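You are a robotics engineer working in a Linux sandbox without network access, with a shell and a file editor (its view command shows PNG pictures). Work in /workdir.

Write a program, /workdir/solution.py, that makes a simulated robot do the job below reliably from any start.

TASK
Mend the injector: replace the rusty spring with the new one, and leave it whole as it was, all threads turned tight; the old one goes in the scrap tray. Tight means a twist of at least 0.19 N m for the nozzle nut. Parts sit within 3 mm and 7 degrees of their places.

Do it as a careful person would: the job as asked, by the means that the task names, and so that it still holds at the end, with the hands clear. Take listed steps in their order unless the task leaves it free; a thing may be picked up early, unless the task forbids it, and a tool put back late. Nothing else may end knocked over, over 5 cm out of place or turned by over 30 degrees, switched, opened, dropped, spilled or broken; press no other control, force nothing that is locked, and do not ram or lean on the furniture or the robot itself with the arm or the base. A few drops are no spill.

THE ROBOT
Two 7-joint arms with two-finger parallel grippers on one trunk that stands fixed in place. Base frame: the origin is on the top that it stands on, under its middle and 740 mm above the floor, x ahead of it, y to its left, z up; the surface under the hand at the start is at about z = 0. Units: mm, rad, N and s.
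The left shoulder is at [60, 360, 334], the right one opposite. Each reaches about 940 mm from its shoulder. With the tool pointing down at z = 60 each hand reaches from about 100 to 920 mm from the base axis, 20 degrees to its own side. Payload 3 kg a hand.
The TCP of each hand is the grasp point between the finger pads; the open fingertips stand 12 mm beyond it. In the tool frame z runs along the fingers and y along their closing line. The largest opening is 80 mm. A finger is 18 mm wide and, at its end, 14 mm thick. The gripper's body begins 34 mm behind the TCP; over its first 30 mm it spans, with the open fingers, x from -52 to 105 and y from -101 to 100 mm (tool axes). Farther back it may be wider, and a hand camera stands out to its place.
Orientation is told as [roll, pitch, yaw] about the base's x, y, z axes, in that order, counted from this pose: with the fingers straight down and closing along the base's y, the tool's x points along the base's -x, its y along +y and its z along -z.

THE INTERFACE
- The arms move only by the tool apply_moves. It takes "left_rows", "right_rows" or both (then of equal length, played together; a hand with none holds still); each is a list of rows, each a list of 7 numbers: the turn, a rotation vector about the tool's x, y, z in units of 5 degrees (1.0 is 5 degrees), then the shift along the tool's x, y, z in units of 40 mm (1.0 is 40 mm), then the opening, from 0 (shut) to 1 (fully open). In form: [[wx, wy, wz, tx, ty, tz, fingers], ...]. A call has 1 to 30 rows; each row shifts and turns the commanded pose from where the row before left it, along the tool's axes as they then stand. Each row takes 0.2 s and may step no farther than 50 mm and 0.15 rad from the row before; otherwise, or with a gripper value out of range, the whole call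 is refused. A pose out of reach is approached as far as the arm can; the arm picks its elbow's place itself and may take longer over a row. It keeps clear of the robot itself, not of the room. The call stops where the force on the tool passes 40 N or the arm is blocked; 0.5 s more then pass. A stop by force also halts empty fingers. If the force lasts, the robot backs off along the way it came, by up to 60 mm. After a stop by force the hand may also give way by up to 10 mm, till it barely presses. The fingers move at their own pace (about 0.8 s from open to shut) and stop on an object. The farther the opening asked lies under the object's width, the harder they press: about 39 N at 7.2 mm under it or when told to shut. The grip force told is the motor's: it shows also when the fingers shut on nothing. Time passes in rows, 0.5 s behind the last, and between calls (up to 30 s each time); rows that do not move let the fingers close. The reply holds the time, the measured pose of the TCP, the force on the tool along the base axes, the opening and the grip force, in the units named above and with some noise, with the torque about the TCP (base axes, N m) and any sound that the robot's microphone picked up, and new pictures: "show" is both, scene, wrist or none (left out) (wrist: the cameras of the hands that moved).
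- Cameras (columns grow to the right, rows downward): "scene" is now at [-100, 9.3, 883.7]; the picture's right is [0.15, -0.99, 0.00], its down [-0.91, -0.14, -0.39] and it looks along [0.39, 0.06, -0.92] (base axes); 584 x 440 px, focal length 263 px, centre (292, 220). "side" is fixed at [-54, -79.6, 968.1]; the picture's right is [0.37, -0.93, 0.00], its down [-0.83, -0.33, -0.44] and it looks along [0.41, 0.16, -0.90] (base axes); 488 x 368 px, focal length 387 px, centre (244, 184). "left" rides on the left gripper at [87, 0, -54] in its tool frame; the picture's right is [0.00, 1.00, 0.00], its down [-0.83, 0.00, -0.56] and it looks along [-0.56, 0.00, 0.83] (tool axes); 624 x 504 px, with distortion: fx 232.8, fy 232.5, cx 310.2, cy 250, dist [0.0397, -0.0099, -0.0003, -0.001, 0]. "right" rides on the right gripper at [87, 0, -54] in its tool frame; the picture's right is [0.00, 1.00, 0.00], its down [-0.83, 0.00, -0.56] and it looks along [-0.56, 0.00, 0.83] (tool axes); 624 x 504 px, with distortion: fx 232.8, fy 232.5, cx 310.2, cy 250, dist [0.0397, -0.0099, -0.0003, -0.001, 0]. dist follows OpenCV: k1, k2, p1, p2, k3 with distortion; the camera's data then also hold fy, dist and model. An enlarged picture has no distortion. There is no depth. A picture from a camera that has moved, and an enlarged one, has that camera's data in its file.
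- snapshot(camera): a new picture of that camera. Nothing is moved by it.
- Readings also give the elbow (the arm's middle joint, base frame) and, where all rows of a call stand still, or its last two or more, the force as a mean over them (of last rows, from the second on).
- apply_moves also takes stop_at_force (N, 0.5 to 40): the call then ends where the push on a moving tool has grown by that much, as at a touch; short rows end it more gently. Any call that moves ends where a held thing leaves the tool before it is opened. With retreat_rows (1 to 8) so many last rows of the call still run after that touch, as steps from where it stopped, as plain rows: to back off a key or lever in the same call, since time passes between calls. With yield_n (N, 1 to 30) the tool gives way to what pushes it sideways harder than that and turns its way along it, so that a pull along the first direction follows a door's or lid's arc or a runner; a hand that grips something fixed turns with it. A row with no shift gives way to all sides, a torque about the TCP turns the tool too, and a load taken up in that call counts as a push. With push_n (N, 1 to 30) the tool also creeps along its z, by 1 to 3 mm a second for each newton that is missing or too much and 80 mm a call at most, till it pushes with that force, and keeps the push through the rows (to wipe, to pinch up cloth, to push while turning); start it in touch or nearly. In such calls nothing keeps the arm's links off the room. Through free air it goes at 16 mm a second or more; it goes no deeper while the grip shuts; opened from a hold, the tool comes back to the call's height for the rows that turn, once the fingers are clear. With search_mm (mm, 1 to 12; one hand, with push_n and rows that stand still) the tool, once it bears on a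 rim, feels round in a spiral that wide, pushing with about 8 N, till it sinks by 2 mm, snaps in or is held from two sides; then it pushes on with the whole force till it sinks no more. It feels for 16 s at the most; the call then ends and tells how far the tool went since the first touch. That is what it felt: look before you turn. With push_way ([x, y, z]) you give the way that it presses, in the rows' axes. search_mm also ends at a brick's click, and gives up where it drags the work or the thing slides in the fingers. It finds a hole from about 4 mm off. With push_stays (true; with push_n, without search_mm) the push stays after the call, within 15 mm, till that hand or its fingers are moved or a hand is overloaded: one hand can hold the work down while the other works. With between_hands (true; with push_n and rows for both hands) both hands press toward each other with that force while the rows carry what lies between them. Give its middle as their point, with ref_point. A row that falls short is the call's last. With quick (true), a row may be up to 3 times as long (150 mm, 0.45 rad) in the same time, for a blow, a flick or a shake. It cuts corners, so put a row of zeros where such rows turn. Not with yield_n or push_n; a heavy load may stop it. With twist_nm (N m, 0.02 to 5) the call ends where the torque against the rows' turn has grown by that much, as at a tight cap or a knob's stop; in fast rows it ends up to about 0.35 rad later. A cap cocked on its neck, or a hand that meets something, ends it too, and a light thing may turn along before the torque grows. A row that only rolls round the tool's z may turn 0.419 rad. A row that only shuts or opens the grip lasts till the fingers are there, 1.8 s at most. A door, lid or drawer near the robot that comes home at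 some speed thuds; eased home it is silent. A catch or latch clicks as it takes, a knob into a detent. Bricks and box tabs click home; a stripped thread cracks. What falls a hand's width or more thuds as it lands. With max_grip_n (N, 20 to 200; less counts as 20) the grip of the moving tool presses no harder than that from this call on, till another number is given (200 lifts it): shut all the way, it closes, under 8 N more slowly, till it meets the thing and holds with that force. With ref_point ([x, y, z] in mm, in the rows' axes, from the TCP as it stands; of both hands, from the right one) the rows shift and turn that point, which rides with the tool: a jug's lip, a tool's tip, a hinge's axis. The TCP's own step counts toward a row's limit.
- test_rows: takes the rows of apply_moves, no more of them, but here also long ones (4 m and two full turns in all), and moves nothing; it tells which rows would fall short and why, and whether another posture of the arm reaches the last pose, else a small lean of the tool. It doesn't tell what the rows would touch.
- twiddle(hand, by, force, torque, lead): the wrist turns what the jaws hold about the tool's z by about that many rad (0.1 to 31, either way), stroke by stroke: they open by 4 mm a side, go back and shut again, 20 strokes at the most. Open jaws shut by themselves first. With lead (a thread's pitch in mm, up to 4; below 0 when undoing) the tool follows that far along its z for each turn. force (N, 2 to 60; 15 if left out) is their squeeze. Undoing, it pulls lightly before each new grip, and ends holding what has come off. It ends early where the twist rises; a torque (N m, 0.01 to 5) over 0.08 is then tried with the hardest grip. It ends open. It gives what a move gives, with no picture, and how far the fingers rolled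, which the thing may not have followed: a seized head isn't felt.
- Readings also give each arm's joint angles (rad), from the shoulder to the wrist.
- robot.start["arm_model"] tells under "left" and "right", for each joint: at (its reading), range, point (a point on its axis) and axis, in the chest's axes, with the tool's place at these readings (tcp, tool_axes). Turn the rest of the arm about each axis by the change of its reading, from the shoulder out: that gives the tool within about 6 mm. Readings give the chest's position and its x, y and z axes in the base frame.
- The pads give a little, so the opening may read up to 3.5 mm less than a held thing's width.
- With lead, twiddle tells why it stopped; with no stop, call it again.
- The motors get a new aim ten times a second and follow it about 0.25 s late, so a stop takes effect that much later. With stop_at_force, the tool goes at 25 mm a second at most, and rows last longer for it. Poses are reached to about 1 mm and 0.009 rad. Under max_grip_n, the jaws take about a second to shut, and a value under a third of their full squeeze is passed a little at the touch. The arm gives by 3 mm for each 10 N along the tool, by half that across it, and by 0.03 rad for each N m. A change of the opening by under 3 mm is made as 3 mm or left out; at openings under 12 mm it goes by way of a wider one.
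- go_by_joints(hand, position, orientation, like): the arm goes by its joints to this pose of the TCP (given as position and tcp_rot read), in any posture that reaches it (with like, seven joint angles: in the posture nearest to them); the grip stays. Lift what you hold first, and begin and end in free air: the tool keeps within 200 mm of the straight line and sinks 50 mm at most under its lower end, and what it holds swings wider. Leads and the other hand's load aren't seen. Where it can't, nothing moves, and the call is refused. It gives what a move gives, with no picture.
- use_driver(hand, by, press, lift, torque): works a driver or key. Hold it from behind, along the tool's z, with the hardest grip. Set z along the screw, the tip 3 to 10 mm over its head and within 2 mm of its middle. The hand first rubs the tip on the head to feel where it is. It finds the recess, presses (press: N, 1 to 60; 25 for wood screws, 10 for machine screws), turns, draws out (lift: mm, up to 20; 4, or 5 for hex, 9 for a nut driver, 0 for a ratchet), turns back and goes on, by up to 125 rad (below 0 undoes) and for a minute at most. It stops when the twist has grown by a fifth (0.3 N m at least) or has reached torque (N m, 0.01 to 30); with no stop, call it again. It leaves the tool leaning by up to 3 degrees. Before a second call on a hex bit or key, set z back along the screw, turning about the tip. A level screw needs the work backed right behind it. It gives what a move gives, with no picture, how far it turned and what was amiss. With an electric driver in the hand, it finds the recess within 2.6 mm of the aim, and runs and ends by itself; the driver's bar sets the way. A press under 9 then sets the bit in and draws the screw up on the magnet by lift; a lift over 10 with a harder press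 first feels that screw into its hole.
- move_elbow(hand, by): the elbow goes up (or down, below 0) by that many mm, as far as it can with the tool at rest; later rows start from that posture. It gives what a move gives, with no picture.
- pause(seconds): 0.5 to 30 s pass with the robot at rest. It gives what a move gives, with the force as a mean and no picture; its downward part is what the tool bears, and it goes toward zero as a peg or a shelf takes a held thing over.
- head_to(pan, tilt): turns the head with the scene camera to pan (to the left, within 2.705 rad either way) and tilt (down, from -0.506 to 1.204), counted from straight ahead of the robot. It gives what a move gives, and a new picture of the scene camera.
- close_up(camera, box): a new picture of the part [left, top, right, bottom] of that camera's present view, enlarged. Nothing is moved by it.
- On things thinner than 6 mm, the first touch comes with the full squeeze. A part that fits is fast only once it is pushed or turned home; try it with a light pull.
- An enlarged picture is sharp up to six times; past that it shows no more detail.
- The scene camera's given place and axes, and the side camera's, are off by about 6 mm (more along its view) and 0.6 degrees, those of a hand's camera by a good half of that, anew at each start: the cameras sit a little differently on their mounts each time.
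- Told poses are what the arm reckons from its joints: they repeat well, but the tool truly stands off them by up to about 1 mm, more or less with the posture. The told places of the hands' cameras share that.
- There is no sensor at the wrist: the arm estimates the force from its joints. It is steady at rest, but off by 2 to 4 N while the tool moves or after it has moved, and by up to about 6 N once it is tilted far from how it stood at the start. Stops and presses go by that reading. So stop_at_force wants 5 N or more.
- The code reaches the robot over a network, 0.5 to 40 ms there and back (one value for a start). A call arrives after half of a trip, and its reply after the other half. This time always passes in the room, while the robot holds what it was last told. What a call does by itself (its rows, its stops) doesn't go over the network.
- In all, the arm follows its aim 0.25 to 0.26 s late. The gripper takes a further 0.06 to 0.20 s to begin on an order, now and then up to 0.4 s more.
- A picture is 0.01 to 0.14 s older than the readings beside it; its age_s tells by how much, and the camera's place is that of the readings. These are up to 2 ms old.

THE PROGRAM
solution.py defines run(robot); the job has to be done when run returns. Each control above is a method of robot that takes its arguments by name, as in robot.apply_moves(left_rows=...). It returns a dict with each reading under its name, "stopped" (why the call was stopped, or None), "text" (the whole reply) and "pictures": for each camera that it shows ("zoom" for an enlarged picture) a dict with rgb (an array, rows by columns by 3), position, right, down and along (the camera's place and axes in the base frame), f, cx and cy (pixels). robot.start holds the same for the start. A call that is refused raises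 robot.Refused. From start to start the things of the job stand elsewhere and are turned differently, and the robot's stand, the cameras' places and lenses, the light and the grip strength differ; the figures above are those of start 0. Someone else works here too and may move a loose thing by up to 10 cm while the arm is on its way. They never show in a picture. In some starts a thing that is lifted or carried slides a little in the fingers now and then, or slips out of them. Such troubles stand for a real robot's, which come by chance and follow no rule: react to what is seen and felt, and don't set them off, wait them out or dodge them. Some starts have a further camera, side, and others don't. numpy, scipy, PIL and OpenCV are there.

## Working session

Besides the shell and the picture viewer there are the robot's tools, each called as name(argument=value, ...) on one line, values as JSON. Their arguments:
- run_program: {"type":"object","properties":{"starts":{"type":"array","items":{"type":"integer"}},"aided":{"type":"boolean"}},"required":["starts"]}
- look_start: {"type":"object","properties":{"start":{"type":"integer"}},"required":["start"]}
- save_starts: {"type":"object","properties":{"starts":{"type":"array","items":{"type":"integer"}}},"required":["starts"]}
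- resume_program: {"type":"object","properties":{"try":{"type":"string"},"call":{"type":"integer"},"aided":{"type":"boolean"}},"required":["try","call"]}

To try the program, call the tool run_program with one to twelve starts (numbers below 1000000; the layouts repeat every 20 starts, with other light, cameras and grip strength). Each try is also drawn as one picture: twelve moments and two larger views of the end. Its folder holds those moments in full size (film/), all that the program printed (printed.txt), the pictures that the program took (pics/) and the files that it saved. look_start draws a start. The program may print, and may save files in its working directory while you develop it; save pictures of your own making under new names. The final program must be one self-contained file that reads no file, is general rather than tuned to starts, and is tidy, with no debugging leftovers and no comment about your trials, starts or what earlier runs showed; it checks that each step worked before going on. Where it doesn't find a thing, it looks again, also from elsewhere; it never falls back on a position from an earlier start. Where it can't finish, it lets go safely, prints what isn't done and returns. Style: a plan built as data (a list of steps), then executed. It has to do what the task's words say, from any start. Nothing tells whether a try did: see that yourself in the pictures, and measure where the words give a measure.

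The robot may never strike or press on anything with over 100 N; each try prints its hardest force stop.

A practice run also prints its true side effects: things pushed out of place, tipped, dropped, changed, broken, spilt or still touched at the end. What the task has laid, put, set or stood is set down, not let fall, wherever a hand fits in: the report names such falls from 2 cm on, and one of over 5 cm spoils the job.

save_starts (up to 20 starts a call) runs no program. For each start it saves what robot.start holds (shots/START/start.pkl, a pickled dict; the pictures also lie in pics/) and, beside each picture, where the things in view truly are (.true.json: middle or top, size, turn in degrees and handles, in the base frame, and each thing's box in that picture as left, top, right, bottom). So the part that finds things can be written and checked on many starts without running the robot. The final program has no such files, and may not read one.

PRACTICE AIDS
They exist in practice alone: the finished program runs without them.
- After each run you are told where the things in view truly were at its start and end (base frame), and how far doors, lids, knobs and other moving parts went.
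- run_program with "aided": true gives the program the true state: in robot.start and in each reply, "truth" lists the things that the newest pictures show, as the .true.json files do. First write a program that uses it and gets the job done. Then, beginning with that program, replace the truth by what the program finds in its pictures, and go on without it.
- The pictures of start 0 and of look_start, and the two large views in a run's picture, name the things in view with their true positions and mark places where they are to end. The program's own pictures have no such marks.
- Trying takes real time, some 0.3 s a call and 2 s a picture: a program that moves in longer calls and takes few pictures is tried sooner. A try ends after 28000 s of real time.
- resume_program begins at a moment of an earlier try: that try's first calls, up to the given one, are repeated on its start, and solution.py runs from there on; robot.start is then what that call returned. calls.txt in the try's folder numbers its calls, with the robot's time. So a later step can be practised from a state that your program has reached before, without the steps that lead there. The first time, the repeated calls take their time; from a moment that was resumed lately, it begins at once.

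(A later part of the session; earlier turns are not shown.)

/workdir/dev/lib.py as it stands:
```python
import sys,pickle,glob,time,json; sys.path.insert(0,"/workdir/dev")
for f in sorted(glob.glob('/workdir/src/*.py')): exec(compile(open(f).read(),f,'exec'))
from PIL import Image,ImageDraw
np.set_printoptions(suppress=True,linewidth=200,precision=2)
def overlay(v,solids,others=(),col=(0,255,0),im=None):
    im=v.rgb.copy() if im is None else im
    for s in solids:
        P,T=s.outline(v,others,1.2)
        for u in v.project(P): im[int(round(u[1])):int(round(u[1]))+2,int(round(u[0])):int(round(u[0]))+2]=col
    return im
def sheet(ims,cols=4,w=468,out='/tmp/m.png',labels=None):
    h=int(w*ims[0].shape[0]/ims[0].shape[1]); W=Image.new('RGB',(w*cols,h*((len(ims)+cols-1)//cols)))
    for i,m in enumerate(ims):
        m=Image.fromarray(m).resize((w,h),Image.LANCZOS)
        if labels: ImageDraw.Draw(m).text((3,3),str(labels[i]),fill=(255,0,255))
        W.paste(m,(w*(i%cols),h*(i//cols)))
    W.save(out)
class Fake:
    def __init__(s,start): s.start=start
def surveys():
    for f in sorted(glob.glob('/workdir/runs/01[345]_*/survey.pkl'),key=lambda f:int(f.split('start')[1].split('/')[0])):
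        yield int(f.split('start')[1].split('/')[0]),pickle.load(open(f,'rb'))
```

```bash
cd /workdir && cat src/50_job.py
```

```text
# ---------------------------------------------------------------- the job

@dataclass
class Part:
    """A part of the injector: the height of its foot in there, and how far above its foot it is gripped."""

    shape: Shape
    home: float
    grip: float

    @property
    def width(self):
        return 2 * self.shape.radius


PARTS = {
    "rusty spring": Part(SPRING, 96, 24),
    "new spring": Part(SPRING, 96, 27),
    "spring seat": Part(SEAT, 120, 19.5),
    "spring cage": Part(CAGE, 96, 38),
    "nozzle": Part(NOZZLE, 144, 15),
    "nozzle nut": Part(NUT, 85, 70),
}
BODY_FOOT, THREAD_START, THREAD_PITCH = 68, 93.5, 1.25
TRAY_FLOOR = 4
SEEN = 0.42
FIRM = 1e-3


def stand_blocks(centre, yaw):
    sizes = [(10, (57, 35)), (6, (79, 13)), (59, (45, 23)), (77, (42, 10)), (69, (22, 22)), (52, (9, 37))]
    return [Block(centre, top, half, yaw=yaw) for top, half in sizes]


class Job:
    def __init__(self, robot):
        self.robot = robot
        self.arm = None
        self.fixed = []
        self.solids = {}
        self.tray = None
        self.spots = None
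        self.held = None
        self.hold = None

    # ------------------------------------------------------------ getting about

    def blocks(self):
        blocks = list(self.fixed) + ([self.tray] if self.tray else [])
        for name, solid in self.solids.items():
            if name != self.held:
                middle, way = (solid.foot + solid.top) / 2, (solid.top - solid.foot) / 2
                blocks.append(Block(middle, solid.hull()[:, 2].max(), (np.hypot(*way[:2]), 0), solid.shape.radius,
                                    np.degrees(np.arctan2(way[1], way[0]))))
        return blocks

    def travel(self, goals, penalties=0.0, hover=0.0):
        """Go to hover above the best of the goals, and tell which one that is."""
        points = np.vstack([finger_skin(self.arm.gap), self.hold.hull()]) if self.held else finger_skin(self.arm.opening)
        corners, index = self.arm.plan(goals, penalties + np.zeros(len(goals)), points, self.blocks(), hover)
        if not self.arm.move(*corners):
            raise Trouble(f"the arm was held up on its way: {self.arm.reply['stopped']}")
        return index

    def yaws(self, point, step=15):
        return self.arm.middle_yaw(point) + spread(150, step)

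    def hover_over(self, point, yaw, leeway):
        """Bring the TCP to about a point, at about a yaw."""
        changes = grid(spread(leeway, max(leeway, 1)), spread(leeway, max(leeway, 1)), [0], spread(45, 15), [0])
        self.travel(np.array([*point, yaw, 0]) + changes, np.linalg.norm(changes * [1, 1, 1, 2, 0], axis=1) / 20)

    def overview(self, point, turn_by):
        self.hover_over(at_height(point, SAFE_HEIGHT), self.arm.middle_yaw(point) + turn_by, 60)
        return self.arm.look()

    def guarded(self, goal, step=2.5, force=9):
        return self.arm.move(goal, step=step, stop_at_force=force)

    # ------------------------------------------------------------ survey

    def find_injector(self):
        """Choose the arm, and return its first overview, its first sighting of the nut and the injector's rough place."""
        arms = [Arm(self.robot, hand) for hand in ("left", "right")]
        views = [View(self.robot.start["pictures"]["scene"])]
        places = area((450, 0), 560, 12)
        for attempt in range(4):
            rough = search(views, STAND_FROM_AFAR, places, (12, 12, 0))[0]
            self.arm, idle = sorted(arms, key=lambda arm: abs(np.hypot(*(rough - arm.chain.shoulder)[:2]) - 550))
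            idle.stow(at_height(rough, 0))
            self.fixed = [Block(np.array([-70, 0]), 950, radius=60), Block(np.array([-20, 0]), 150, (25, 0), 45)]
            self.fixed += self.arm.bulk(False) + idle.bulk(True)
            self.arm.move(self.arm.raised(max(self.arm.pose[2], SAFE_HEIGHT)))
            view = self.overview(rough, -120)
            place, score = search([view], STAND_PATTERN, area(rough, 60, 8, range(0, 180, 15)), (8, 8, 15))
            sightings = self.sight_nut(place) if score > 0.4 else []
            if sightings:
                return [view], sightings, place
            places = places[np.hypot(*(places - rough)[:, :2].T) > 40]
            self.arm.stow(at_height(rough, 0))
            views = [View(self.robot.head_to(pan=pan, tilt=1.0)["pictures"]["scene"]) for pan in (-0.4, 0.4)]
        raise Trouble("the injector is not to be seen")

    def sight_nut(self, place):
        guess = Solid(NUT, at_height(place, PARTS["nozzle nut"].home))
        view = self.arm.look_at(guess.hull(16))
        nut = fit(view, guess, [18, 18, 15, 0, 0, 0], [20, 20, 20, 0.01, 0.01, FIRM])
        return [(view, view.axes @ (nut.top - view.origin))] if nut.score > 0.55 else []

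    def calibrate(self, sightings):
        if len(sightings) < 2:
            raise Trouble("the nozzle nut is not clearly seen")
        top = PARTS["nozzle nut"].home + NUT.height
        self.arm.mount, place = calibrate(*zip(*sightings), top)
        return place

    def find(self, name, views, pattern, places, steps, least):
        """Search the overviews; where that fails, add views from round about."""
        centre = places.mean(0)
        for bearing in (None, 0, 120, 240):
            if bearing is not None:
                try:
                    views = views[-1:] + [self.overview(at_height(centre, 0) + 130 * about_z(bearing)[:, 0], 0)]
                except Trouble:
                    continue
            place, score = search(views, pattern, places, steps)
            if score > least:
                return place
        raise Trouble(f"the {name} is not to be seen")

    def survey(self):
        views, sightings, place = self.find_injector()
        for turn_by in (0, 120):
            views.append(self.overview(place, turn_by))
            sightings += self.sight_nut(place)
        centre = self.calibrate(sightings)
        for view in views:
            view.remount(self.arm.mount)

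        places = area(centre, 400, 14, range(0, 360, 6))
        facing = np.radians(places[:, 2] + 90) - np.arctan2(*(places[:, :2] - centre[:2]).T[::-1])
        edge = self.find("leaflet", views, LEAFLET_PATTERN, places[np.cos(facing) > 0.4], (14, 14, 6), 0.35)
        self.fixed.append(Block(at_height(edge, 0) + 97 * about_z(edge[2])[:, 1], 270, (215, 101), yaw=edge[2], lean=0.58))
        yaw = search(views, STAND_PATTERN, area(centre, 0, 1, range(0, 180, 6)), (0, 0, 6))[0][2]

        for turn_by in (120, 0, -120):
            self.hover_over(at_height(centre, 205), self.arm.middle_yaw(centre) + turn_by, 0)
            sightings += self.sight_nut(centre)
        centre = self.calibrate(sightings)
        for view in views:
            view.remount(self.arm.mount)
        self.fixed += stand_blocks(centre, yaw)
        self.solids = {name: Solid(part.shape, at_height(centre, part.home)) for name, part in PARTS.items()}
        self.solids["body"] = Solid(BODY, at_height(centre, BODY_FOOT))
        self.find_tray(views, centre, 400)
        self.find_new_spring(views, centre, 350)
        self.spots = bare_spots(views, centre, 280, 36)

    def find_tray(self, views, centre, reach):
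        place = self.find("scrap tray", views, TRAY_PATTERN, area(centre, reach, 10, range(0, 180, 12)), (10, 10, 12), 0.25)
        self.tray = Block(at_height(place, 0), 29, (68, 53), yaw=place[2])

    def find_new_spring(self, views, centre, reach):
        place = self.find("new spring", views, SPRING_PATTERN, area(centre, reach, 6), (6, 6, 0), 0.45)
        self.solids["new spring"] = Solid(SPRING, at_height(place, 0))

    # ------------------------------------------------------------ looking at parts

    def others(self, name):
        near = self.solids[name].foot
        return [solid for other, solid in self.solids.items()
                if other != name and np.hypot(*(solid.foot - near)[:2]) < 110]

    def sight(self, name, view=None, span=6.0):
        """Find a part at its known height near its known place; tells whether it is there."""
        guess = self.solids[name]
        view = view or self.arm.look_at(guess.hull(span + 2))
        found = fit(view, guess, [span, span, 0, 0, 0, 0], [9, 9, 0.05, 0.01, 0.01, FIRM], others=self.others(name))
        if found.score > SEEN:
            self.solids[name] = found
        return found.score > SEEN

    def note_hold(self, solid, tcp, axes):
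        self.solids[self.held] = solid
        self.hold = Solid(solid.shape, (solid.foot - tcp) @ axes, solid.axis @ axes)

    def carried(self, tcp, axes):
        return Solid(self.hold.shape, tcp + axes @ self.hold.foot, axes @ self.hold.axis)

    def sight_held(self, also=None):
        """Measure how the held part sits in the fingers; returns the picture, or None if the part is gone."""
        if abs(self.arm.gap - PARTS[self.held].width) > 5:
            return None
        points = self.carried(self.arm.position, self.arm.axes).hull(7)
        view = self.arm.look_at(points if also is None else np.vstack([points, also]))
        guess, axes = self.carried(view.tcp, view.tool_axes), about_z(self.arm.pose[3])
        found = fit(view, guess, [2, 1, 0, 0, 0, 0], [2, 1, 0.25, 0.005, 0.02, FIRM], view.tcp, axes)
        slid = fit(view, guess, [5, 0, 9, 0, 0.25, 0], [5, 1, 9, 0.01, 0.2, FIRM], view.tcp, axes)
        if slid.score > found.score + 0.04:
            found = slid
        if found.score < SEEN - 0.1:
            raise Trouble(f"the {self.held} is not clearly seen in the fingers")
        self.note_hold(found, view.tcp, view.tool_axes)
        return view

    def pile_top(self, point):
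        tops = [solid.top[2] for name, solid in self.solids.items()
                if name != self.held and np.hypot(*(solid.foot - point)[:2]) < 9]
        return max(tops, default=point[2])

    # ------------------------------------------------------------ taking and putting

    def take(self, name):
        part = PARTS[name]
        for attempt in range(4):
            self.arm.opening = part.width + 17
            point = self.solids[name].at(part.grip)
            tilts = spread(32, 8) if point[2] < 60 else [0]
            goals = grid(*point[:, None], self.yaws(point), tilts)
            goal = goals[self.travel(goals, 0.3 * np.abs(goals[:, 4]), hover=45)]
            if not self.sight(name):
                self.seek(name)
                continue
            if np.linalg.norm(self.solids[name].at(part.grip) - point) > 3:
                continue
            goal[:3] = self.solids[name].at(part.grip)
            self.arm.move(goal + [0, 0, 45, 0, 0])
            if self.guarded(goal, step=5):
                tcp, axes = self.arm.position, self.arm.axes
                self.arm.set_fingers(0)
                self.held = name
                self.note_hold(self.solids[name], tcp, axes)
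                self.hold.foot[1] = 0
                if self.lift():
                    return
            self.let_go(goal[2] + 45)
        raise Trouble(f"the {name} could not be taken")

    def lift(self):
        """Draw the held part straight up, clear of what it stood on; tells whether it came along."""
        foot = self.solids[self.held].foot
        rise = max(self.pile_top(foot) - foot[2], 0) + 20
        return self.guarded(self.arm.raised(self.arm.pose[2] + rise), step=5, force=20) and bool(self.sight_held())

    def let_go(self, height):
        if self.held:
            self.arm.set_fingers(PARTS[self.held].width + 17)
            self.held = None
        self.arm.move(self.arm.raised(height), step=20)

    def seek(self, name):
        if name != "new spring":
            raise Trouble(f"the {name} is not to be seen")
        place = self.solids[name].foot
        self.find_new_spring([self.overview(place, turn_by) for turn_by in (-60, 60)], place, 200)

    def poses_for(self, feet, yaws, tilt=None):
        """Poses of the hand that stand the held part upright with its foot at each of the feet."""
        upright = np.degrees(np.arctan2(self.hold.axis[0], -self.hold.axis[2]))
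        tilt = upright if tilt is None or abs(tilt - upright) > 1 else tilt
        poses = np.array([[*foot, yaw, tilt] for foot, some in zip(feet, yaws) for yaw in some])
        poses[:, :3] -= hand_axes(poses) @ self.hold.foot
        return poses

    def lower_onto(self, feet, penalties, under):
        """Carry the held part to one of the feet and lower it there; tells whether it is still held."""
        goals = self.poses_for(feet, [self.yaws(foot) for foot in feet], round(self.arm.pose[4]))
        hover = self.pile_top(feet[0]) - feet[0][2] + 18
        each = len(goals) // len(feet)
        foot = feet[self.travel(goals, np.repeat(penalties, each), hover) // each].copy()
        for attempt in range(5):
            view = self.sight_held(self.solids[under].hull(3)[-24:] if under else None)
            if not view:
                return False
            if under:
                self.sight(under, view, 3.0)
                foot[:2] = self.solids[under].top[:2]
            goal = self.poses_for([foot], [self.arm.pose[3:4]], self.arm.pose[4])[0]
            above = goal + [0, 0, hover, 0, 0]
            far = np.abs(above - self.arm.pose).max() > 3
            self.arm.move(above - [0, 0, 0 if far else 12, 0, 0], step=10)
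            if far:
                continue
            self.guarded(goal - [0, 0, 0.4, 0, 0])
            if self.arm.position[2] < goal[2] + 2:
                self.solids[self.held] = Solid(self.hold.shape, foot)
                return True
            self.arm.move(above, step=10)
        raise Trouble(f"the {self.held} does not go into its place")

    def stands(self, name):
        """Whether a part that was just let go stands upright at the height that it should."""
        guess = self.solids[name]
        view = self.arm.look_at(guess.hull(7))
        found = fit(view, guess, [3, 3, 3, 0, 0, 0], [3, 3, 3, 0.05, 0.05, FIRM], others=self.others(name))
        return found.score > SEEN and abs(found.foot[2] - guess.foot[2]) < 2.5 and found.lean < 5 and self.sight(name, view, 3.0)

    def move_part(self, name, target):
        """Bring a part to where target() says: feet to choose from, their penalties, and the part under them."""
        for attempt in range(4):
            if self.held != name:
                self.take(name)
            lowered = self.lower_onto(*target())
            self.let_go(self.arm.pose[2] + 45)
            if lowered and self.stands(name):
                return
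        raise Trouble(f"the {name} could not be put in its place")

    # ------------------------------------------------------------ steps of the plan

    def park(self, name):
        def free_spots():
            others = [(solid.foot, 150) for other, solid in self.solids.items() if other != name] + [(self.tray.centre, 170)]
            cost = 0.02 * np.linalg.norm(self.spots - self.solids["body"].foot, axis=1)
            cost += 0.1 * np.maximum(np.abs(np.hypot(*(self.spots - self.arm.chain.shoulder)[:, :2].T) - 560) - 130, 0)
            cost += np.max([0.3 * np.maximum(room - np.hypot(*(self.spots - foot)[:, :2].T), 0) for foot, room in others], 0)
            cost += np.max([0.15 * np.maximum(120 - block.distance(self.spots + 60 * UP), 0) for block in self.fixed], 0)
            chosen = []
            for index in np.argsort(cost):
                if len(chosen) < 6 and all(np.linalg.norm(self.spots[index] - self.spots[other]) > 50 for other in chosen):
                    chosen.append(index)
            if not chosen:
                raise Trouble("there is no free spot on the bench")
            return self.spots[chosen], cost[chosen], None

        self.move_part(name, free_spots)

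    def rest_on(self, name, under, sink):
        self.move_part(name, lambda: ([self.solids[under].top - sink * UP], [0.0], under))

    def fit_on(self, name, under, height=None):
        height = height or PARTS[name].home
        self.move_part(name, lambda: ([at_height(self.solids[under].top, height)], [0.0], under))

    def scrap(self, name):
        for attempt in range(4):
            if self.held != name:
                self.take(name)
            foot = at_height(self.tray.centre, TRAY_FLOOR)
            goals = grid(*foot[:, None], self.yaws(foot), self.arm.pose[4] + spread(30, 10))
            axes = hand_axes(goals)
            goals[:, :2] -= (axes @ self.hold.at(15))[:, :2]
            goals[:, 2] -= (axes @ np.vstack([self.hold.hull(), finger_skin(self.arm.gap)]).T)[:, 2].min(1)
            goal = goals[self.travel(goals, 0.5 * np.abs(goals[:, 4] - self.arm.pose[4]), hover=150)]
            place = self.tray.centre
            self.find_tray([self.arm.look()], place, 150)
            if np.linalg.norm(self.tray.centre - place) > 12:
                continue
            self.arm.move(goal + [0, 0, 40, 0, 0])
            if self.sight_held():
                self.guarded(goal)
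                self.solids[name] = self.carried(self.arm.position, self.arm.axes)
                self.let_go(goal[2] + 60)
                return
            self.let_go(goal[2] + 60)
        raise Trouble(f"the {name} could not be put in the tray")

    def reach_round_nut(self, way):
        """Put the open fingers round the nut, with room in the wrist for a stroke that way."""
        nut, part = self.solids["nozzle nut"], PARTS["nozzle nut"]
        self.arm.opening = part.width + 20
        point = at_height(self.solids["body"].foot, nut.foot[2] + part.grip)
        pose = np.array([*point, self.arm.middle_yaw(point) + 75 * way, 0])
        if np.linalg.norm(self.arm.pose[:3] - point) > 8:
            self.travel(pose[None], hover=45)
            if not self.guarded(pose, step=5):
                raise Trouble("the fingers do not go round the nozzle nut")
        self.arm.move(pose)

    def nut_height(self):
        nut = self.solids["nozzle nut"]
        guess = Solid(NUT, at_height(self.solids["body"].foot, nut.foot[2]))
        found = fit(self.arm.look_at(guess.hull(6)), guess, [1, 1, 6, 0, 0, 0], [0.5, 0.5, 6, 0.02, 0.02, FIRM])
        if found.score < SEEN:
            raise Trouble("the nozzle nut is not clearly seen")
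        self.solids["nozzle nut"] = found
        return found.foot[2]

    def unscrew(self, name):
        for attempt in range(7):
            self.reach_round_nut(-1)
            self.arm.twiddle(by=-31, force=30, lead=-THREAD_PITCH)
            if self.arm.gap < PARTS[name].width + 3:
                self.arm.set_fingers(0)
                self.held = name
                self.note_hold(Solid(NUT, self.arm.position - PARTS[name].grip * UP), self.arm.position, self.arm.axes)
                if self.lift():
                    return
                raise Trouble(f"the {name} does not lift off")
            self.nut_height()
        raise Trouble(f"the {name} does not come off")

    def tighten(self, name):
        for attempt in range(7):
            self.reach_round_nut(1)
            self.arm.twiddle(by=31, force=30, lead=THREAD_PITCH, torque=0.35)
            stopped = self.arm.reply["stopped"]
            if self.nut_height() < PARTS[name].home + 1.5 and stopped:
                return
        raise Trouble(f"the {name} does not come tight")

    def withdraw(self):
        self.arm.move(self.arm.raised(SAFE_HEIGHT))


PLAN = [
    ("find the injector, the new spring and the tray", Job.survey, ()),
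    ("unscrew the nozzle nut", Job.unscrew, ("nozzle nut",)),
    ("stand the nozzle nut on the bench", Job.park, ("nozzle nut",)),
    ("stand the nozzle on the bench", Job.park, ("nozzle",)),
    ("stand the spring cage on the bench", Job.park, ("spring cage",)),
    ("rest the spring seat on the nut", Job.rest_on, ("spring seat", "nozzle nut", 6)),
    ("put the rusty spring in the scrap tray", Job.scrap, ("rusty spring",)),
    ("fit the new spring", Job.fit_on, ("new spring", "body")),
    ("fit the spring seat", Job.fit_on, ("spring seat", "new spring")),
    ("fit the spring cage", Job.fit_on, ("spring cage", "spring seat")),
    ("fit the nozzle", Job.fit_on, ("nozzle", "spring cage")),
    ("set the nozzle nut on its thread", Job.fit_on, ("nozzle nut", "nozzle", THREAD_START)),
    ("screw the nozzle nut tight", Job.tighten, ("nozzle nut",)),
    ("take the hand clear", Job.withdraw, ()),
]


def run(robot):
    job = Job(robot)
    for index, (title, action, arguments) in enumerate(PLAN):
        try:
            action(job, *arguments)
        except (Trouble, robot.Refused) as trouble:
            print(f"Stopped: {trouble}. Not done: {'; '.join(step[0] for step in PLAN[index:])}.")
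            return
        print(f"Done: {title}.")
```

```bash
cd /workdir && cat dev/hook.py dev/mock.py dev/build.py dev/layouts.json
```

```text
# ---- practice-only instrumentation
import pickle,time,sys,copy,traceback
np.set_printoptions(suppress=True,linewidth=220,precision=1)
LOGF=open('log.txt','w'); FITS=[]; D=dict(truth={},n=0,t=0,job=None,pic=0)
def say(*a): print(f"[{D['n']} {D['t']:.0f}s]",*a,file=LOGF,flush=True)
class Spy:
    def __init__(s,r): s.r=r; s.start=r.start; s.Refused=r.Refused; s.note(r.start)
    def note(s,r):
        for t in r.get('truth') or []:
            if 'centre' in t: D['truth'][t['name']]=(t,D['n'])
    def __getattr__(s,k):
        f=getattr(s.r,k)
        def g(**kw):
            r=f(**kw); D['n']+=1; D['t']=r.get('time',D['t']); s.note(r)
            known=('time','left_','right_','chest','head pan')
            extra=[l for l in r['text'].split('\n') if not l.startswith(known) and 'joints allow' not in l] if k not in('close_up','snapshot') else []
            j=D['job']; h=j.arm.hand if j and j.arm else 'right'
            if extra or r.get('stopped') or 'stop_at_force' in kw or 'max_grip_n' in kw:
                say(' ',k,{a:b for a,b in kw.items() if 'rows' not in a and a not in('position','like','orientation')},r.get(h+'_position'),'F',r.get(h+'_ft_force'),'M',r.get(h+'_moment'),'gap',r.get(h+'_finger_gap'),extra)
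            return r
        return g
def _wrap(cls,name,show=None):
    f=getattr(cls,name)
    def g(self,*a,**k):
        if show is None: say(name,*[x for x in a if isinstance(x,str)])
        r=f(self,*a,**k)
        if show: say(' ',name,show(self,a,r))
        return r
    setattr(cls,name,g)
for _n in('take','lower_onto','seek','let_go','unscrew','tighten','scrap'): _wrap(Job,_n)
_wrap(Job,'calibrate',lambda s,a,r:(len(a[0]),s.arm.mount[:3],np.degrees(s.arm.mount[3:]),r))
_wrap(Job,'stands',lambda s,a,r:r)
_wrap(Job,'sight_held',lambda s,a,r:(s.hold.foot,(s.hold.axis*57.3)[:2],bool(r)))
_wrap(Arm,'plan',lambda s,a,r:(a[0][r[1]],{k:np.round(v,2).tolist() for k,v in s.last_plan.items()}))
_search=search
def search(*a):
    r=_search(*a); say('  search',a[1][0][0],r[0],round(r[1],2)); return r
_fit=fit
NAMES={id(NUT):['nozzle nut'],id(NOZZLE):['nozzle'],id(CAGE):['spring cage'],id(SEAT):['spring seat'],id(SPRING):['new spring','rusty spring'],id(BODY):['body']}
def fit(view,guess,span,doubt,pivot=None,axes=np.eye(3),others=()):
    r=_fit(view,guess,span,doubt,pivot,axes,others); who=sys._getframe(1).f_code.co_name
    mid=r.at(r.shape.height/2); ts=[D['truth'][n][0] for n in NAMES[id(r.shape)] if n in D['truth'] and D['truth'][n][1]==D['n']]
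    t=min(ts,key=lambda t:np.linalg.norm(mid-t['centre'])) if ts else None
    say(f"   fit#{len(FITS)} {who} {t['name'] if t else NAMES[id(r.shape)][0]} {r.score:.2f}",r.foot,'moved',r.foot-guess.foot,f'lean {r.lean:.1f}',*(('ERR',mid-t['centre'],t['tilt']) if t else ()))
    v=copy.copy(view); v.maps={}
    FITS.append(dict(who=who,view=v.__dict__,name=NAMES[id(r.shape)][0],guess=(guess.foot,guess.axis),found=(r.foot,r.axis,r.score),span=span,doubt=doubt,pivot=pivot,axes=axes,others=[(NAMES[id(o.shape)][0],o.foot,o.axis) for o in others],truth=t))
    return r
_run=run; _init=Job.__init__
def _i(self,robot): _init(self,robot); D['job']=self
Job.__init__=_i
_print=print
def print(*a,**k):
    if 'file' in k: return _print(*a,**k)
    say('>>',*a)
    if not str(a[0]).startswith('Done'): _print(*a)
def run(robot):
    t0=time.time(); c0=time.process_time()
    try: _run(Spy(robot))
    except Exception: say(traceback.format_exc()); _print('CRASH',traceback.format_exc()[-300:])
    finally:
        done={}
        for f in FITS:
            p=f['view']['picture']
            if id(p) not in done: done[id(p)]=dict(p,rgb=cv2.imencode('.jpg',p['rgb'],[cv2.IMWRITE_JPEG_QUALITY,97,cv2.IMWRITE_JPEG_SAMPLING_FACTOR,cv2.IMWRITE_JPEG_SAMPLING_FACTOR_444])[1])
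            f['view']['picture']=done[id(p)]; f['view']['rgb']=None
        pickle.dump(FITS,open('fits.pkl','wb')); _print('real',round(time.time()-t0),'cpu',round(time.process_time()-c0))
# kinematic mock: python3 dev/mock.py start [start...]
exec(open('/workdir/dev/lib.py').read())
import traceback,os
LAY=json.load(open('/workdir/dev/layouts.json'))
class Mock:
    class Refused(Exception): pass
    def __init__(s,n):
        s.start=pickle.load(open(f'/workdir/shots/{n}/start.pkl','rb')); s.T=LAY[str(n)]; s.r={k:v for k,v in s.start.items() if k!='pictures'}
        s.A={h:Arm(Fake(s.start),h) for h in('left','right')}; s.q={h:a.joints for h,a in s.A.items()}; s.cmd={h:(a.position,a.axes) for h,a in s.A.items()}
        c=np.array(s.T['injector'][:2]); s.S={k:Solid(p.shape,at_height(c,p.home)) for k,p in PARTS.items()}; s.S['new spring']=Solid(SPRING,at_height(s.T['new spring'],0)); s.S['body']=Solid(BODY,at_height(c,68))
        s.held=None; s.gap=80; s.t=0; s.n=0; s.h='right'; s.qs=[]
    def go(s,h,p,R):
        ch=s.A[h].chain; q=s.q[h][None]
        for _ in range(4):
            pts,ax,tcp,tool=ch.frames(q); m=np.hstack([(p-tcp)/300,turn_of(R@tool.swapaxes(1,2))]); J=np.concatenate([np.cross(ax,tcp[:,None]-pts)/300,ax],2)
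            q=q+(J@np.linalg.solve(J.swapaxes(1,2)@J+1e-5*np.eye(6),m[...,None]))[...,0]
        if ch.slack(q)[0]<0: print('   !! joint end',q)
        s.q[h]=q[0]; s.cmd[h]=(p,R); s.qs.append(q[0])
        if s.held: s.S[s.held]=Solid(s.hold.shape,p+R@s.hold.foot,R@s.hold.axis)
    def reply(s,h,stopped=None):
        p,R=s.cmd[h]; s.n+=1; s.h=h
        s.r=dict(s.r,**{h+'_position':p,h+'_tcp_rot':Rotation.from_matrix(R@FINGERS_DOWN).as_euler('xyz'),h+'_joint angles':s.q[h],h+'_finger_gap':s.gap,'stopped':stopped,'text':'','time':s.t}); return s.r
    def fingers(s,h,g):
        p,R=s.cmd[h]
        if g<5 and not s.held:
            k=min(PARTS,key=lambda k:np.linalg.norm(s.S[k].at(PARTS[k].grip if s.S[k].lean<30 else s.S[k].shape.height/2)-p)); o=s.S[k]; s.held=k; s.hold=Solid(o.shape,(o.foot-p)@R,o.axis@R); s.gap=PARTS[k].width
        elif g>5: s.held=None; s.gap=g
    def apply_moves(s,left_rows=None,right_rows=None,**k):
        h='left' if left_rows else 'right'
        for r in np.array(left_rows or right_rows):
            p,R=s.cmd[h]; w=np.radians(r[:3]*5); assert np.linalg.norm(w)<.15 and np.linalg.norm(r[3:6])*40<50,r
            s.go(h,p+R@r[3:6]*40,R@turn(w)); s.fingers(h,r[6]*80); s.t+=.2
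        s.t+=.5; return s.reply(h)
    def go_by_joints(s,hand,position,orientation,like):
        s.q[hand]=np.array(like); s.cmd[hand]=(np.array(position),Rotation.from_euler('xyz',orientation).as_matrix()@FINGERS_DOWN); return s.reply(hand)
    def twiddle(s,hand,by,lead,**k):
        nut=s.S['nozzle nut']; z=np.clip(nut.foot[2]-2.5*lead,85,93.5); p,R=s.cmd[hand]; p=p+(z-nut.foot[2])*UP; nut.foot=at_height(nut.foot,z); s.t+=70
        for i in range(10): R=R@turn(np.sign(by)*.2618*UP); s.go(hand,p,R)
        s.gap=57
        if z>93.4 and by<0: s.fingers(hand,0)
        return s.reply(hand,'twist rises' if z<85.1 else None)
    def pause(s,seconds): return s.reply(s.h)
    def pic(s,h):
        a=s.A[h]; p,R=s.cmd[h]; r,d,al=a.camera_axes@R.T; s.n+=1
        return dict(a.lens,position=p+R@a.camera_place,right=r,down=d,along=al,rgb=np.zeros((504,624,3),np.uint8))
    def snapshot(s,camera): return dict(pictures={camera:s.pic(camera)})
    def close_up(s,camera,box): return dict(pictures=dict(zoom=s.pic(camera)))
def fit(view,guess,span,doubt,pivot=None,axes=None,others=()):
    o=min((o for o in M.S.values() if o.shape is guess.shape),key=lambda o:np.linalg.norm(o.foot-guess.foot))
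    return Solid(o.shape,o.foot.copy(),o.axis.copy(),.8) if np.linalg.norm(o.foot-guess.foot)<max(span)+6 else Solid(o.shape,guess.foot,guess.axis,.1)
def search(views,pattern,places,steps):
    T=M.T
    if pattern is LEAFLET_PATTERN: l=T['leaflet']; return np.array([*(np.array(l[:2])-96.5*about_z(l[2])[:2,1]),l[2]]),.8
    if pattern is SPRING_PATTERN: return at_height(M.S['new spring'].foot,0),.9
    return np.array(T['scrap tray' if pattern is TRAY_PATTERN else 'injector'],float),.8
def bare_spots(views,centre,reach,room):
    P=area(centre,reach,10); T=M.T; l=T['leaflet']; c=np.array(T['injector'][:2]); sg=1 if T['injector'][2]<0 else -1
    B=[Block(np.array(l),10,(210,97),yaw=l[2]),Block(np.array(T['scrap tray']),10,(75,60),yaw=T['scrap tray'][2]),Block(c,10,(40,100)),Block(np.array(T['new spring']),10,radius=25),Block(c+sg*np.array([95,140]),10,radius=35),Block(np.array([60,360]),10,radius=120),Block(np.array([60,-360]),10,radius=120),Block(np.array([-40,0]),10,radius=110)]
    return P[np.min([b.distance(P) for b in B],0)>room]
_plan=Arm.plan
def plan(s,*a):
    r=_plan(s,*a); L=s.last_plan; PL.append(L)
    if VERB or L['arrive']<12 or L['cross']<15 or L['slack']<.2: print('  ',sys._getframe(2).f_code.co_name,J.held,a[0][r[1]].round(),{k:np.round(v,1).tolist() for k,v in L.items()})
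    return r
Arm.plan=plan
_i=Job.__init__
def init(s,r):
    global J; _i(s,r); J=s
Job.__init__=init
VERB=os.environ.get('V'); _print=print
def print(*a):
    if VERB or not str(a[0]).startswith('Done'): _print(*[str(x)[:260] for x in a])
if __name__=='__main__':
  for n in sys.argv[1:]:
    M=Mock(int(n)); PL=[]; t0=time.time(); _print('start',n)
    try: run(M)
    except Exception: _print(traceback.format_exc()[-900:])
    _print('   sim',round(M.t),'calls',M.n,'cpu',round(time.time()-t0),'q3,q5 max',np.abs(np.array(M.qs)[:,[2,4]]).max(0))
import sys,glob
src=''.join(open(f).read() for f in sorted(glob.glob('/workdir/src/*.py')))
for f in sys.argv[1:]: src+='\n\n'+open(f).read()
open('/workdir/solution.py','w').write(src); compile(src,'solution.py','exec'); print('built',len(src.split('\n')),'lines')
{"0": {"injector": [255.0, 80.0, -90.0], "new spring": [203.0, 97.0, -98.0], "scrap tray": [311.0, -98.0, 152.0], "leaflet": [555.0, 79.0, -86.0]}, "1": {"injector": [305.0, 30.0, -90.0], "new spring": [219.0, 96.0, -113.0], "scrap tray": [214.0, -103.0, -9.0], "leaflet": [562.0, 99.0, -97.0]}, "2": {"injector": [595.0, -130.0, 90.0], "new spring": [766.0, -77.0, 95.0], "scrap tray": [521.0, 12.0, 55.0], "leaflet": [309.0, -225.0, 93.0]}, "3": {"injector": [595.0, -130.0, 90.0], "new spring": [551.0, -229.0, 8.0], "scrap tray": [661.0, 150.0, 121.0], "leaflet": [334.0, -104.0, 75.0]}, "4": {"injector": [595.0, -130.0, 90.0], "new spring": [644.0, -13.0, -103.0], "scrap tray": [793.0, -12.0, -36.0], "leaflet": [395.0, -164.0, 75.0]}, "5": {"injector": [305.0, 130.0, -90.0], "new spring": [346.0, 55.0, -109.0], "scrap tray": [303.0, -90.0, 133.0], "leaflet": [601.0, 149.0, -90.0]}, "6": {"injector": [305.0, 30.0, -90.0], "new spring": [336.0, -70.0, -74.0], "scrap tray":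 [155.0, -59.0, -124.0], "leaflet": [519.0, -20.0, -97.0]}, "7": {"injector": [595.0, -130.0, 90.0], "new spring": [617.0, 44.0, -22.0], "scrap tray": [727.0, -188.0, 95.0], "leaflet": [336.0, -184.0, 83.0]}, "8": {"injector": [595.0, -130.0, 90.0], "new spring": [735.0, -49.0, -85.0], "scrap tray": [521.0, 104.0, 127.0], "leaflet": [307.0, -163.0, 83.0]}, "9": {"injector": [695.0, -230.0, 90.0], "new spring": [651.0, -204.0, -119.0], "scrap tray": [662.0, -12.0, -2.0], "leaflet": [458.0, -315.0, 89.0]}, "10": {"injector": [305.0, 130.0, -90.0], "new spring": [261.0, 40.0, 51.0], "scrap tray": [273.0, -106.0, -72.0], "leaflet": [558.0, 157.0, -101.0]}, "11": {"injector": [595.0, -130.0, 90.0], "new spring": [719.0, -77.0, -63.0], "scrap tray": [703.0, -199.0, 100.0], "leaflet": [329.0, -98.0, 95.0]}, "12": {"injector": [205.0, 230.0, -90.0], "new spring": [157.0, 228.0, 114.0], "scrap tray": [197, 41, -174], "leaflet": [493.0, 278.0, -95.0]}, "13": {"injector": [595.0, -130.0, 90.0], "new spring": [517.0, -97.0, 137.0], "scrap tray": [606.0, 63.0, 104.0], "leaflet": [346.0, -140.0, 84.0]}, "14": {"injector": [595.0, -130.0, 90.0], "new spring": [706.0, -159.0, -75.0], "scrap tray": [492.0, 128.0, 53.0], "leaflet": [347.0, -190.0, 88.0]}, "15": {"injector": [305.0, 30.0, -90.0], "new spring": [291.0, -100.0, -122.0], "scrap tray": null, "leaflet": [567.0, -26.0, -95.0]}, "16": {"injector": [305.0, 30.0, -90.0], "new spring": [380.0, -10.0, -70.0], "scrap tray": null, "leaflet": [548.0, 110.0, -89.0]}, "17": {"injector": [595.0, -130.0, 90.0], "new spring": [550.0, -194.0, 9.0], "scrap tray": null, "leaflet": null}, "18": {"injector": [595.0, -130.0, 90.0], "new spring": [537.0, -152.0, -139.0], "scrap tray": [557.0, 132.0, 115.0], "leaflet": null}, "19": {"injector": [595.0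, -130.0, 90.0], "new spring": [712.0, -77.0, -60.0], "scrap tray": [523.0, 56.0, 56.0], "leaflet": [316.0, -162.0, 94.0]}}
```

```bash
cd /workdir && python3 dev/build.py dev/hook.py && nproc && free -g | head -2
```

```text
built 1251 lines
2
               total        used        free      shared  buff/cache   available
Mem:               3           0           3           0           0           3
```

run_program(starts=[1,2,5,8], aided=true)

```text
start 1: the program ran to its end; ended at 399 s after 137 calls; force stops 0; side effects: inj cage is still touched; picture: runs/017_start1/film.png
truly, at the start (base frame, mm): new spring middle [219.0, 96.0, 15.0], turned -113.0 degrees; nozzle nut middle [305.0, 30.0, 126.0], turned -90.0 degrees; scrap tray top [214.0, -103.0, 4.0], turned -9.0 degrees; leaflet middle [562.0, 99.0, 133.0], turned -97.0 degrees; grease tin middle [690.0, -317.0, 30.0], turned -89.0 degrees; carton middle [571.0, 406.0, 28.0], turned -88.0 degrees; carton middle [582.0, -331.0, 23.0], turned -93.0 degrees; cleaner spray can middle [673.0, 505.0, 100.0], turned -94.0 degrees; lapping tin middle [678.0, 417.0, 23.0], turned -91.0 degrees; carton middle [575.0, -440.0, 20.0], turned -95.0 degrees; carton middle [575.0, 510.0, 23.0], turned -95.0 degrees
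truly, at the end (base frame, mm): new spring middle [305.0, 30.0, 111.0], turned -111.0 degrees; spring cage middle [390.0, -97.0, 44.0], turned -154.0 degrees; nozzle nut middle [310.0, 224.0, 41.0], turned -148.0 degrees; rusty spring middle [208.0, -102.0, 19.0], turned -162.0 degrees; scrap tray top [214.0, -103.0, 4.0], turned -9.0 degrees; scrap tray middle [214.0, -103.0, 14.0], turned -9.0 degrees; leaflet middle [562.0, 99.0, 133.0], turned -97.0 degrees; carton middle [582.0, -331.0, 23.0], turned -93.0 degrees; grease tin middle [690.0, -317.0, 30.0], turned -89.0 degrees; carton middle [575.0, -440.0, 20.0], turned -95.0 degrees
Stopped: no free way there. Not done: fit the spring cage; fit the nozzle; set the nozzle nut on its thread; screw the nozzle nut tight; take the hand clear.
real 337 cpu 38

start 2: the program ran to its end; ended at 591 s after 198 calls; force stops 0; side effects: none; picture: runs/017_start2/film.png
truly, at the start (base frame, mm): new spring middle [766.0, -77.0, 15.0], turned 95.0 degrees; nozzle middle [595.0, -130.0, 164.0], turned 90.0 degrees; nozzle nut middle [595.0, -130.0, 126.0], turned 90.0 degrees; scrap tray top [521.0, 12.0, 4.0], turned 55.0 degrees; scrap tray middle [521.0, 12.0, 14.0], turned 55.0 degrees; leaflet middle [309.0, -225.0, 133.0], turned 93.0 degrees; carton middle [318.0, 231.0, 23.0], turned 87.0 degrees
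truly, at the end (base frame, mm): new spring middle [595.0, -130.0, 111.0], turned 92.0 degrees; nozzle middle [594.0, -130.0, 164.0], turned 60.0 degrees; nozzle nut middle [595.0, -130.0, 126.0], turned -170.0 degrees; rusty spring middle [522.0, 6.0, 19.0], turned 91.0 degrees; scrap tray top [521.0, 12.0, 4.0], turned 55.0 degrees; scrap tray middle [521.0, 12.0, 14.0], turned 55.0 degrees; leaflet middle [309.0, -225.0, 133.0], turned 93.0 degrees
real 494 cpu 50

start 5: the program ran to its end; ended at 222 s after 46 calls; force stops 0; side effects: none; picture: runs/017_start5/film.png
truly, at the start (base frame, mm): new spring middle [346.0, 55.0, 15.0], turned -109.0 degrees; nozzle middle [305.0, 130.0, 164.0], turned -90.0 degrees; nozzle nut middle [305.0, 130.0, 126.0], turned -90.0 degrees; scrap tray top [303.0, -90.0, 4.0], turned 133.0 degrees; carton middle [571.0, 506.0, 28.0], turned -88.0 degrees; leaflet middle [601.0, 149.0, 133.0], turned -90.0 degrees; carton middle [582.0, -231.0, 23.0], turned -93.0 degrees; cleaner spray can middle [673.0, 605.0, 100.0], turned -94.0 degrees; grease tin middle [690.0, -217.0, 30.0], turned -89.0 degrees; carton middle [575.0, 610.0, 23.0], turned -95.0 degrees; lapping tin middle [678.0, 517.0, 23.0], turned -91.0 degrees; scrap tray middle [303.0, -90.0, 14.0], turned 133.0 degrees; carton middle [575.0, -340.0, 20.0], turned -95.0 degrees
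truly, at the end (base frame, mm): new spring middle [346.0, 55.0, 15.0], turned -109.0 degrees; spring seat middle [305.0, 130.0, 135.0], turned -91.0 degrees; spring cage middle [305.0, 130.0, 120.0], turned -90.0 degrees; nozzle middle [385.0, 455.0, 20.0], turned -170.0 degrees; nozzle nut middle [149.0, 105.0, 41.0], turned -131.0 degrees; scrap tray top [303.0, -90.0, 4.0], turned 133.0 degrees; leaflet middle [601.0, 149.0, 133.0], turned -90.0 degrees; scrap tray middle [303.0, -90.0, 14.0], turned 133.0 degrees
Stopped: the arm was held up on its way: stopped in row 5 (right hand): the held thing left the tool; the commanded pose is now the measured one. Not done: stand the nozzle on the bench; stand the spring cage on the bench; rest the spring seat on the nut; put the rusty spring in the scrap tray; fit the new spring; fit the spring seat; fit the spring cage; fit the nozzle; set the nozzle nut on its thread; screw the nozzle nut tight; take the hand clear.
real 202 cpu 17

start 8: the program ran to its end; ended at 576 s after 179 calls; force stops 0; side effects: none; picture: runs/017_start8/film.png
truly, at the start (base frame, mm): new spring middle [735.0, -49.0, 15.0], turned -85.0 degrees; nozzle middle [595.0, -130.0, 164.0], turned 90.0 degrees; nozzle nut middle [595.0, -130.0, 126.0], turned 90.0 degrees; scrap tray top [521.0, 104.0, 4.0], turned 127.0 degrees; leaflet middle [307.0, -163.0, 133.0], turned 83.0 degrees; scrap tray middle [521.0, 104.0, 14.0], turned 127.0 degrees; carton middle [329.0, -506.0, 28.0], turned 92.0 degrees
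truly, at the end (base frame, mm): new spring middle [595.0, -130.0, 111.0], turned -87.0 degrees; nozzle middle [595.0, -130.0, 164.0], turned 74.0 degrees; nozzle nut middle [595.0, -130.0, 126.0], turned 79.0 degrees; rusty spring middle [525.0, 98.0, 19.0], turned 97.0 degrees; scrap tray top [521.0, 104.0, 4.0], turned 127.0 degrees; leaflet middle [307.0, -163.0, 133.0], turned 83.0 degrees; scrap tray middle [521.0, 104.0, 14.0], turned 127.0 degrees
real 494 cpu 50
```

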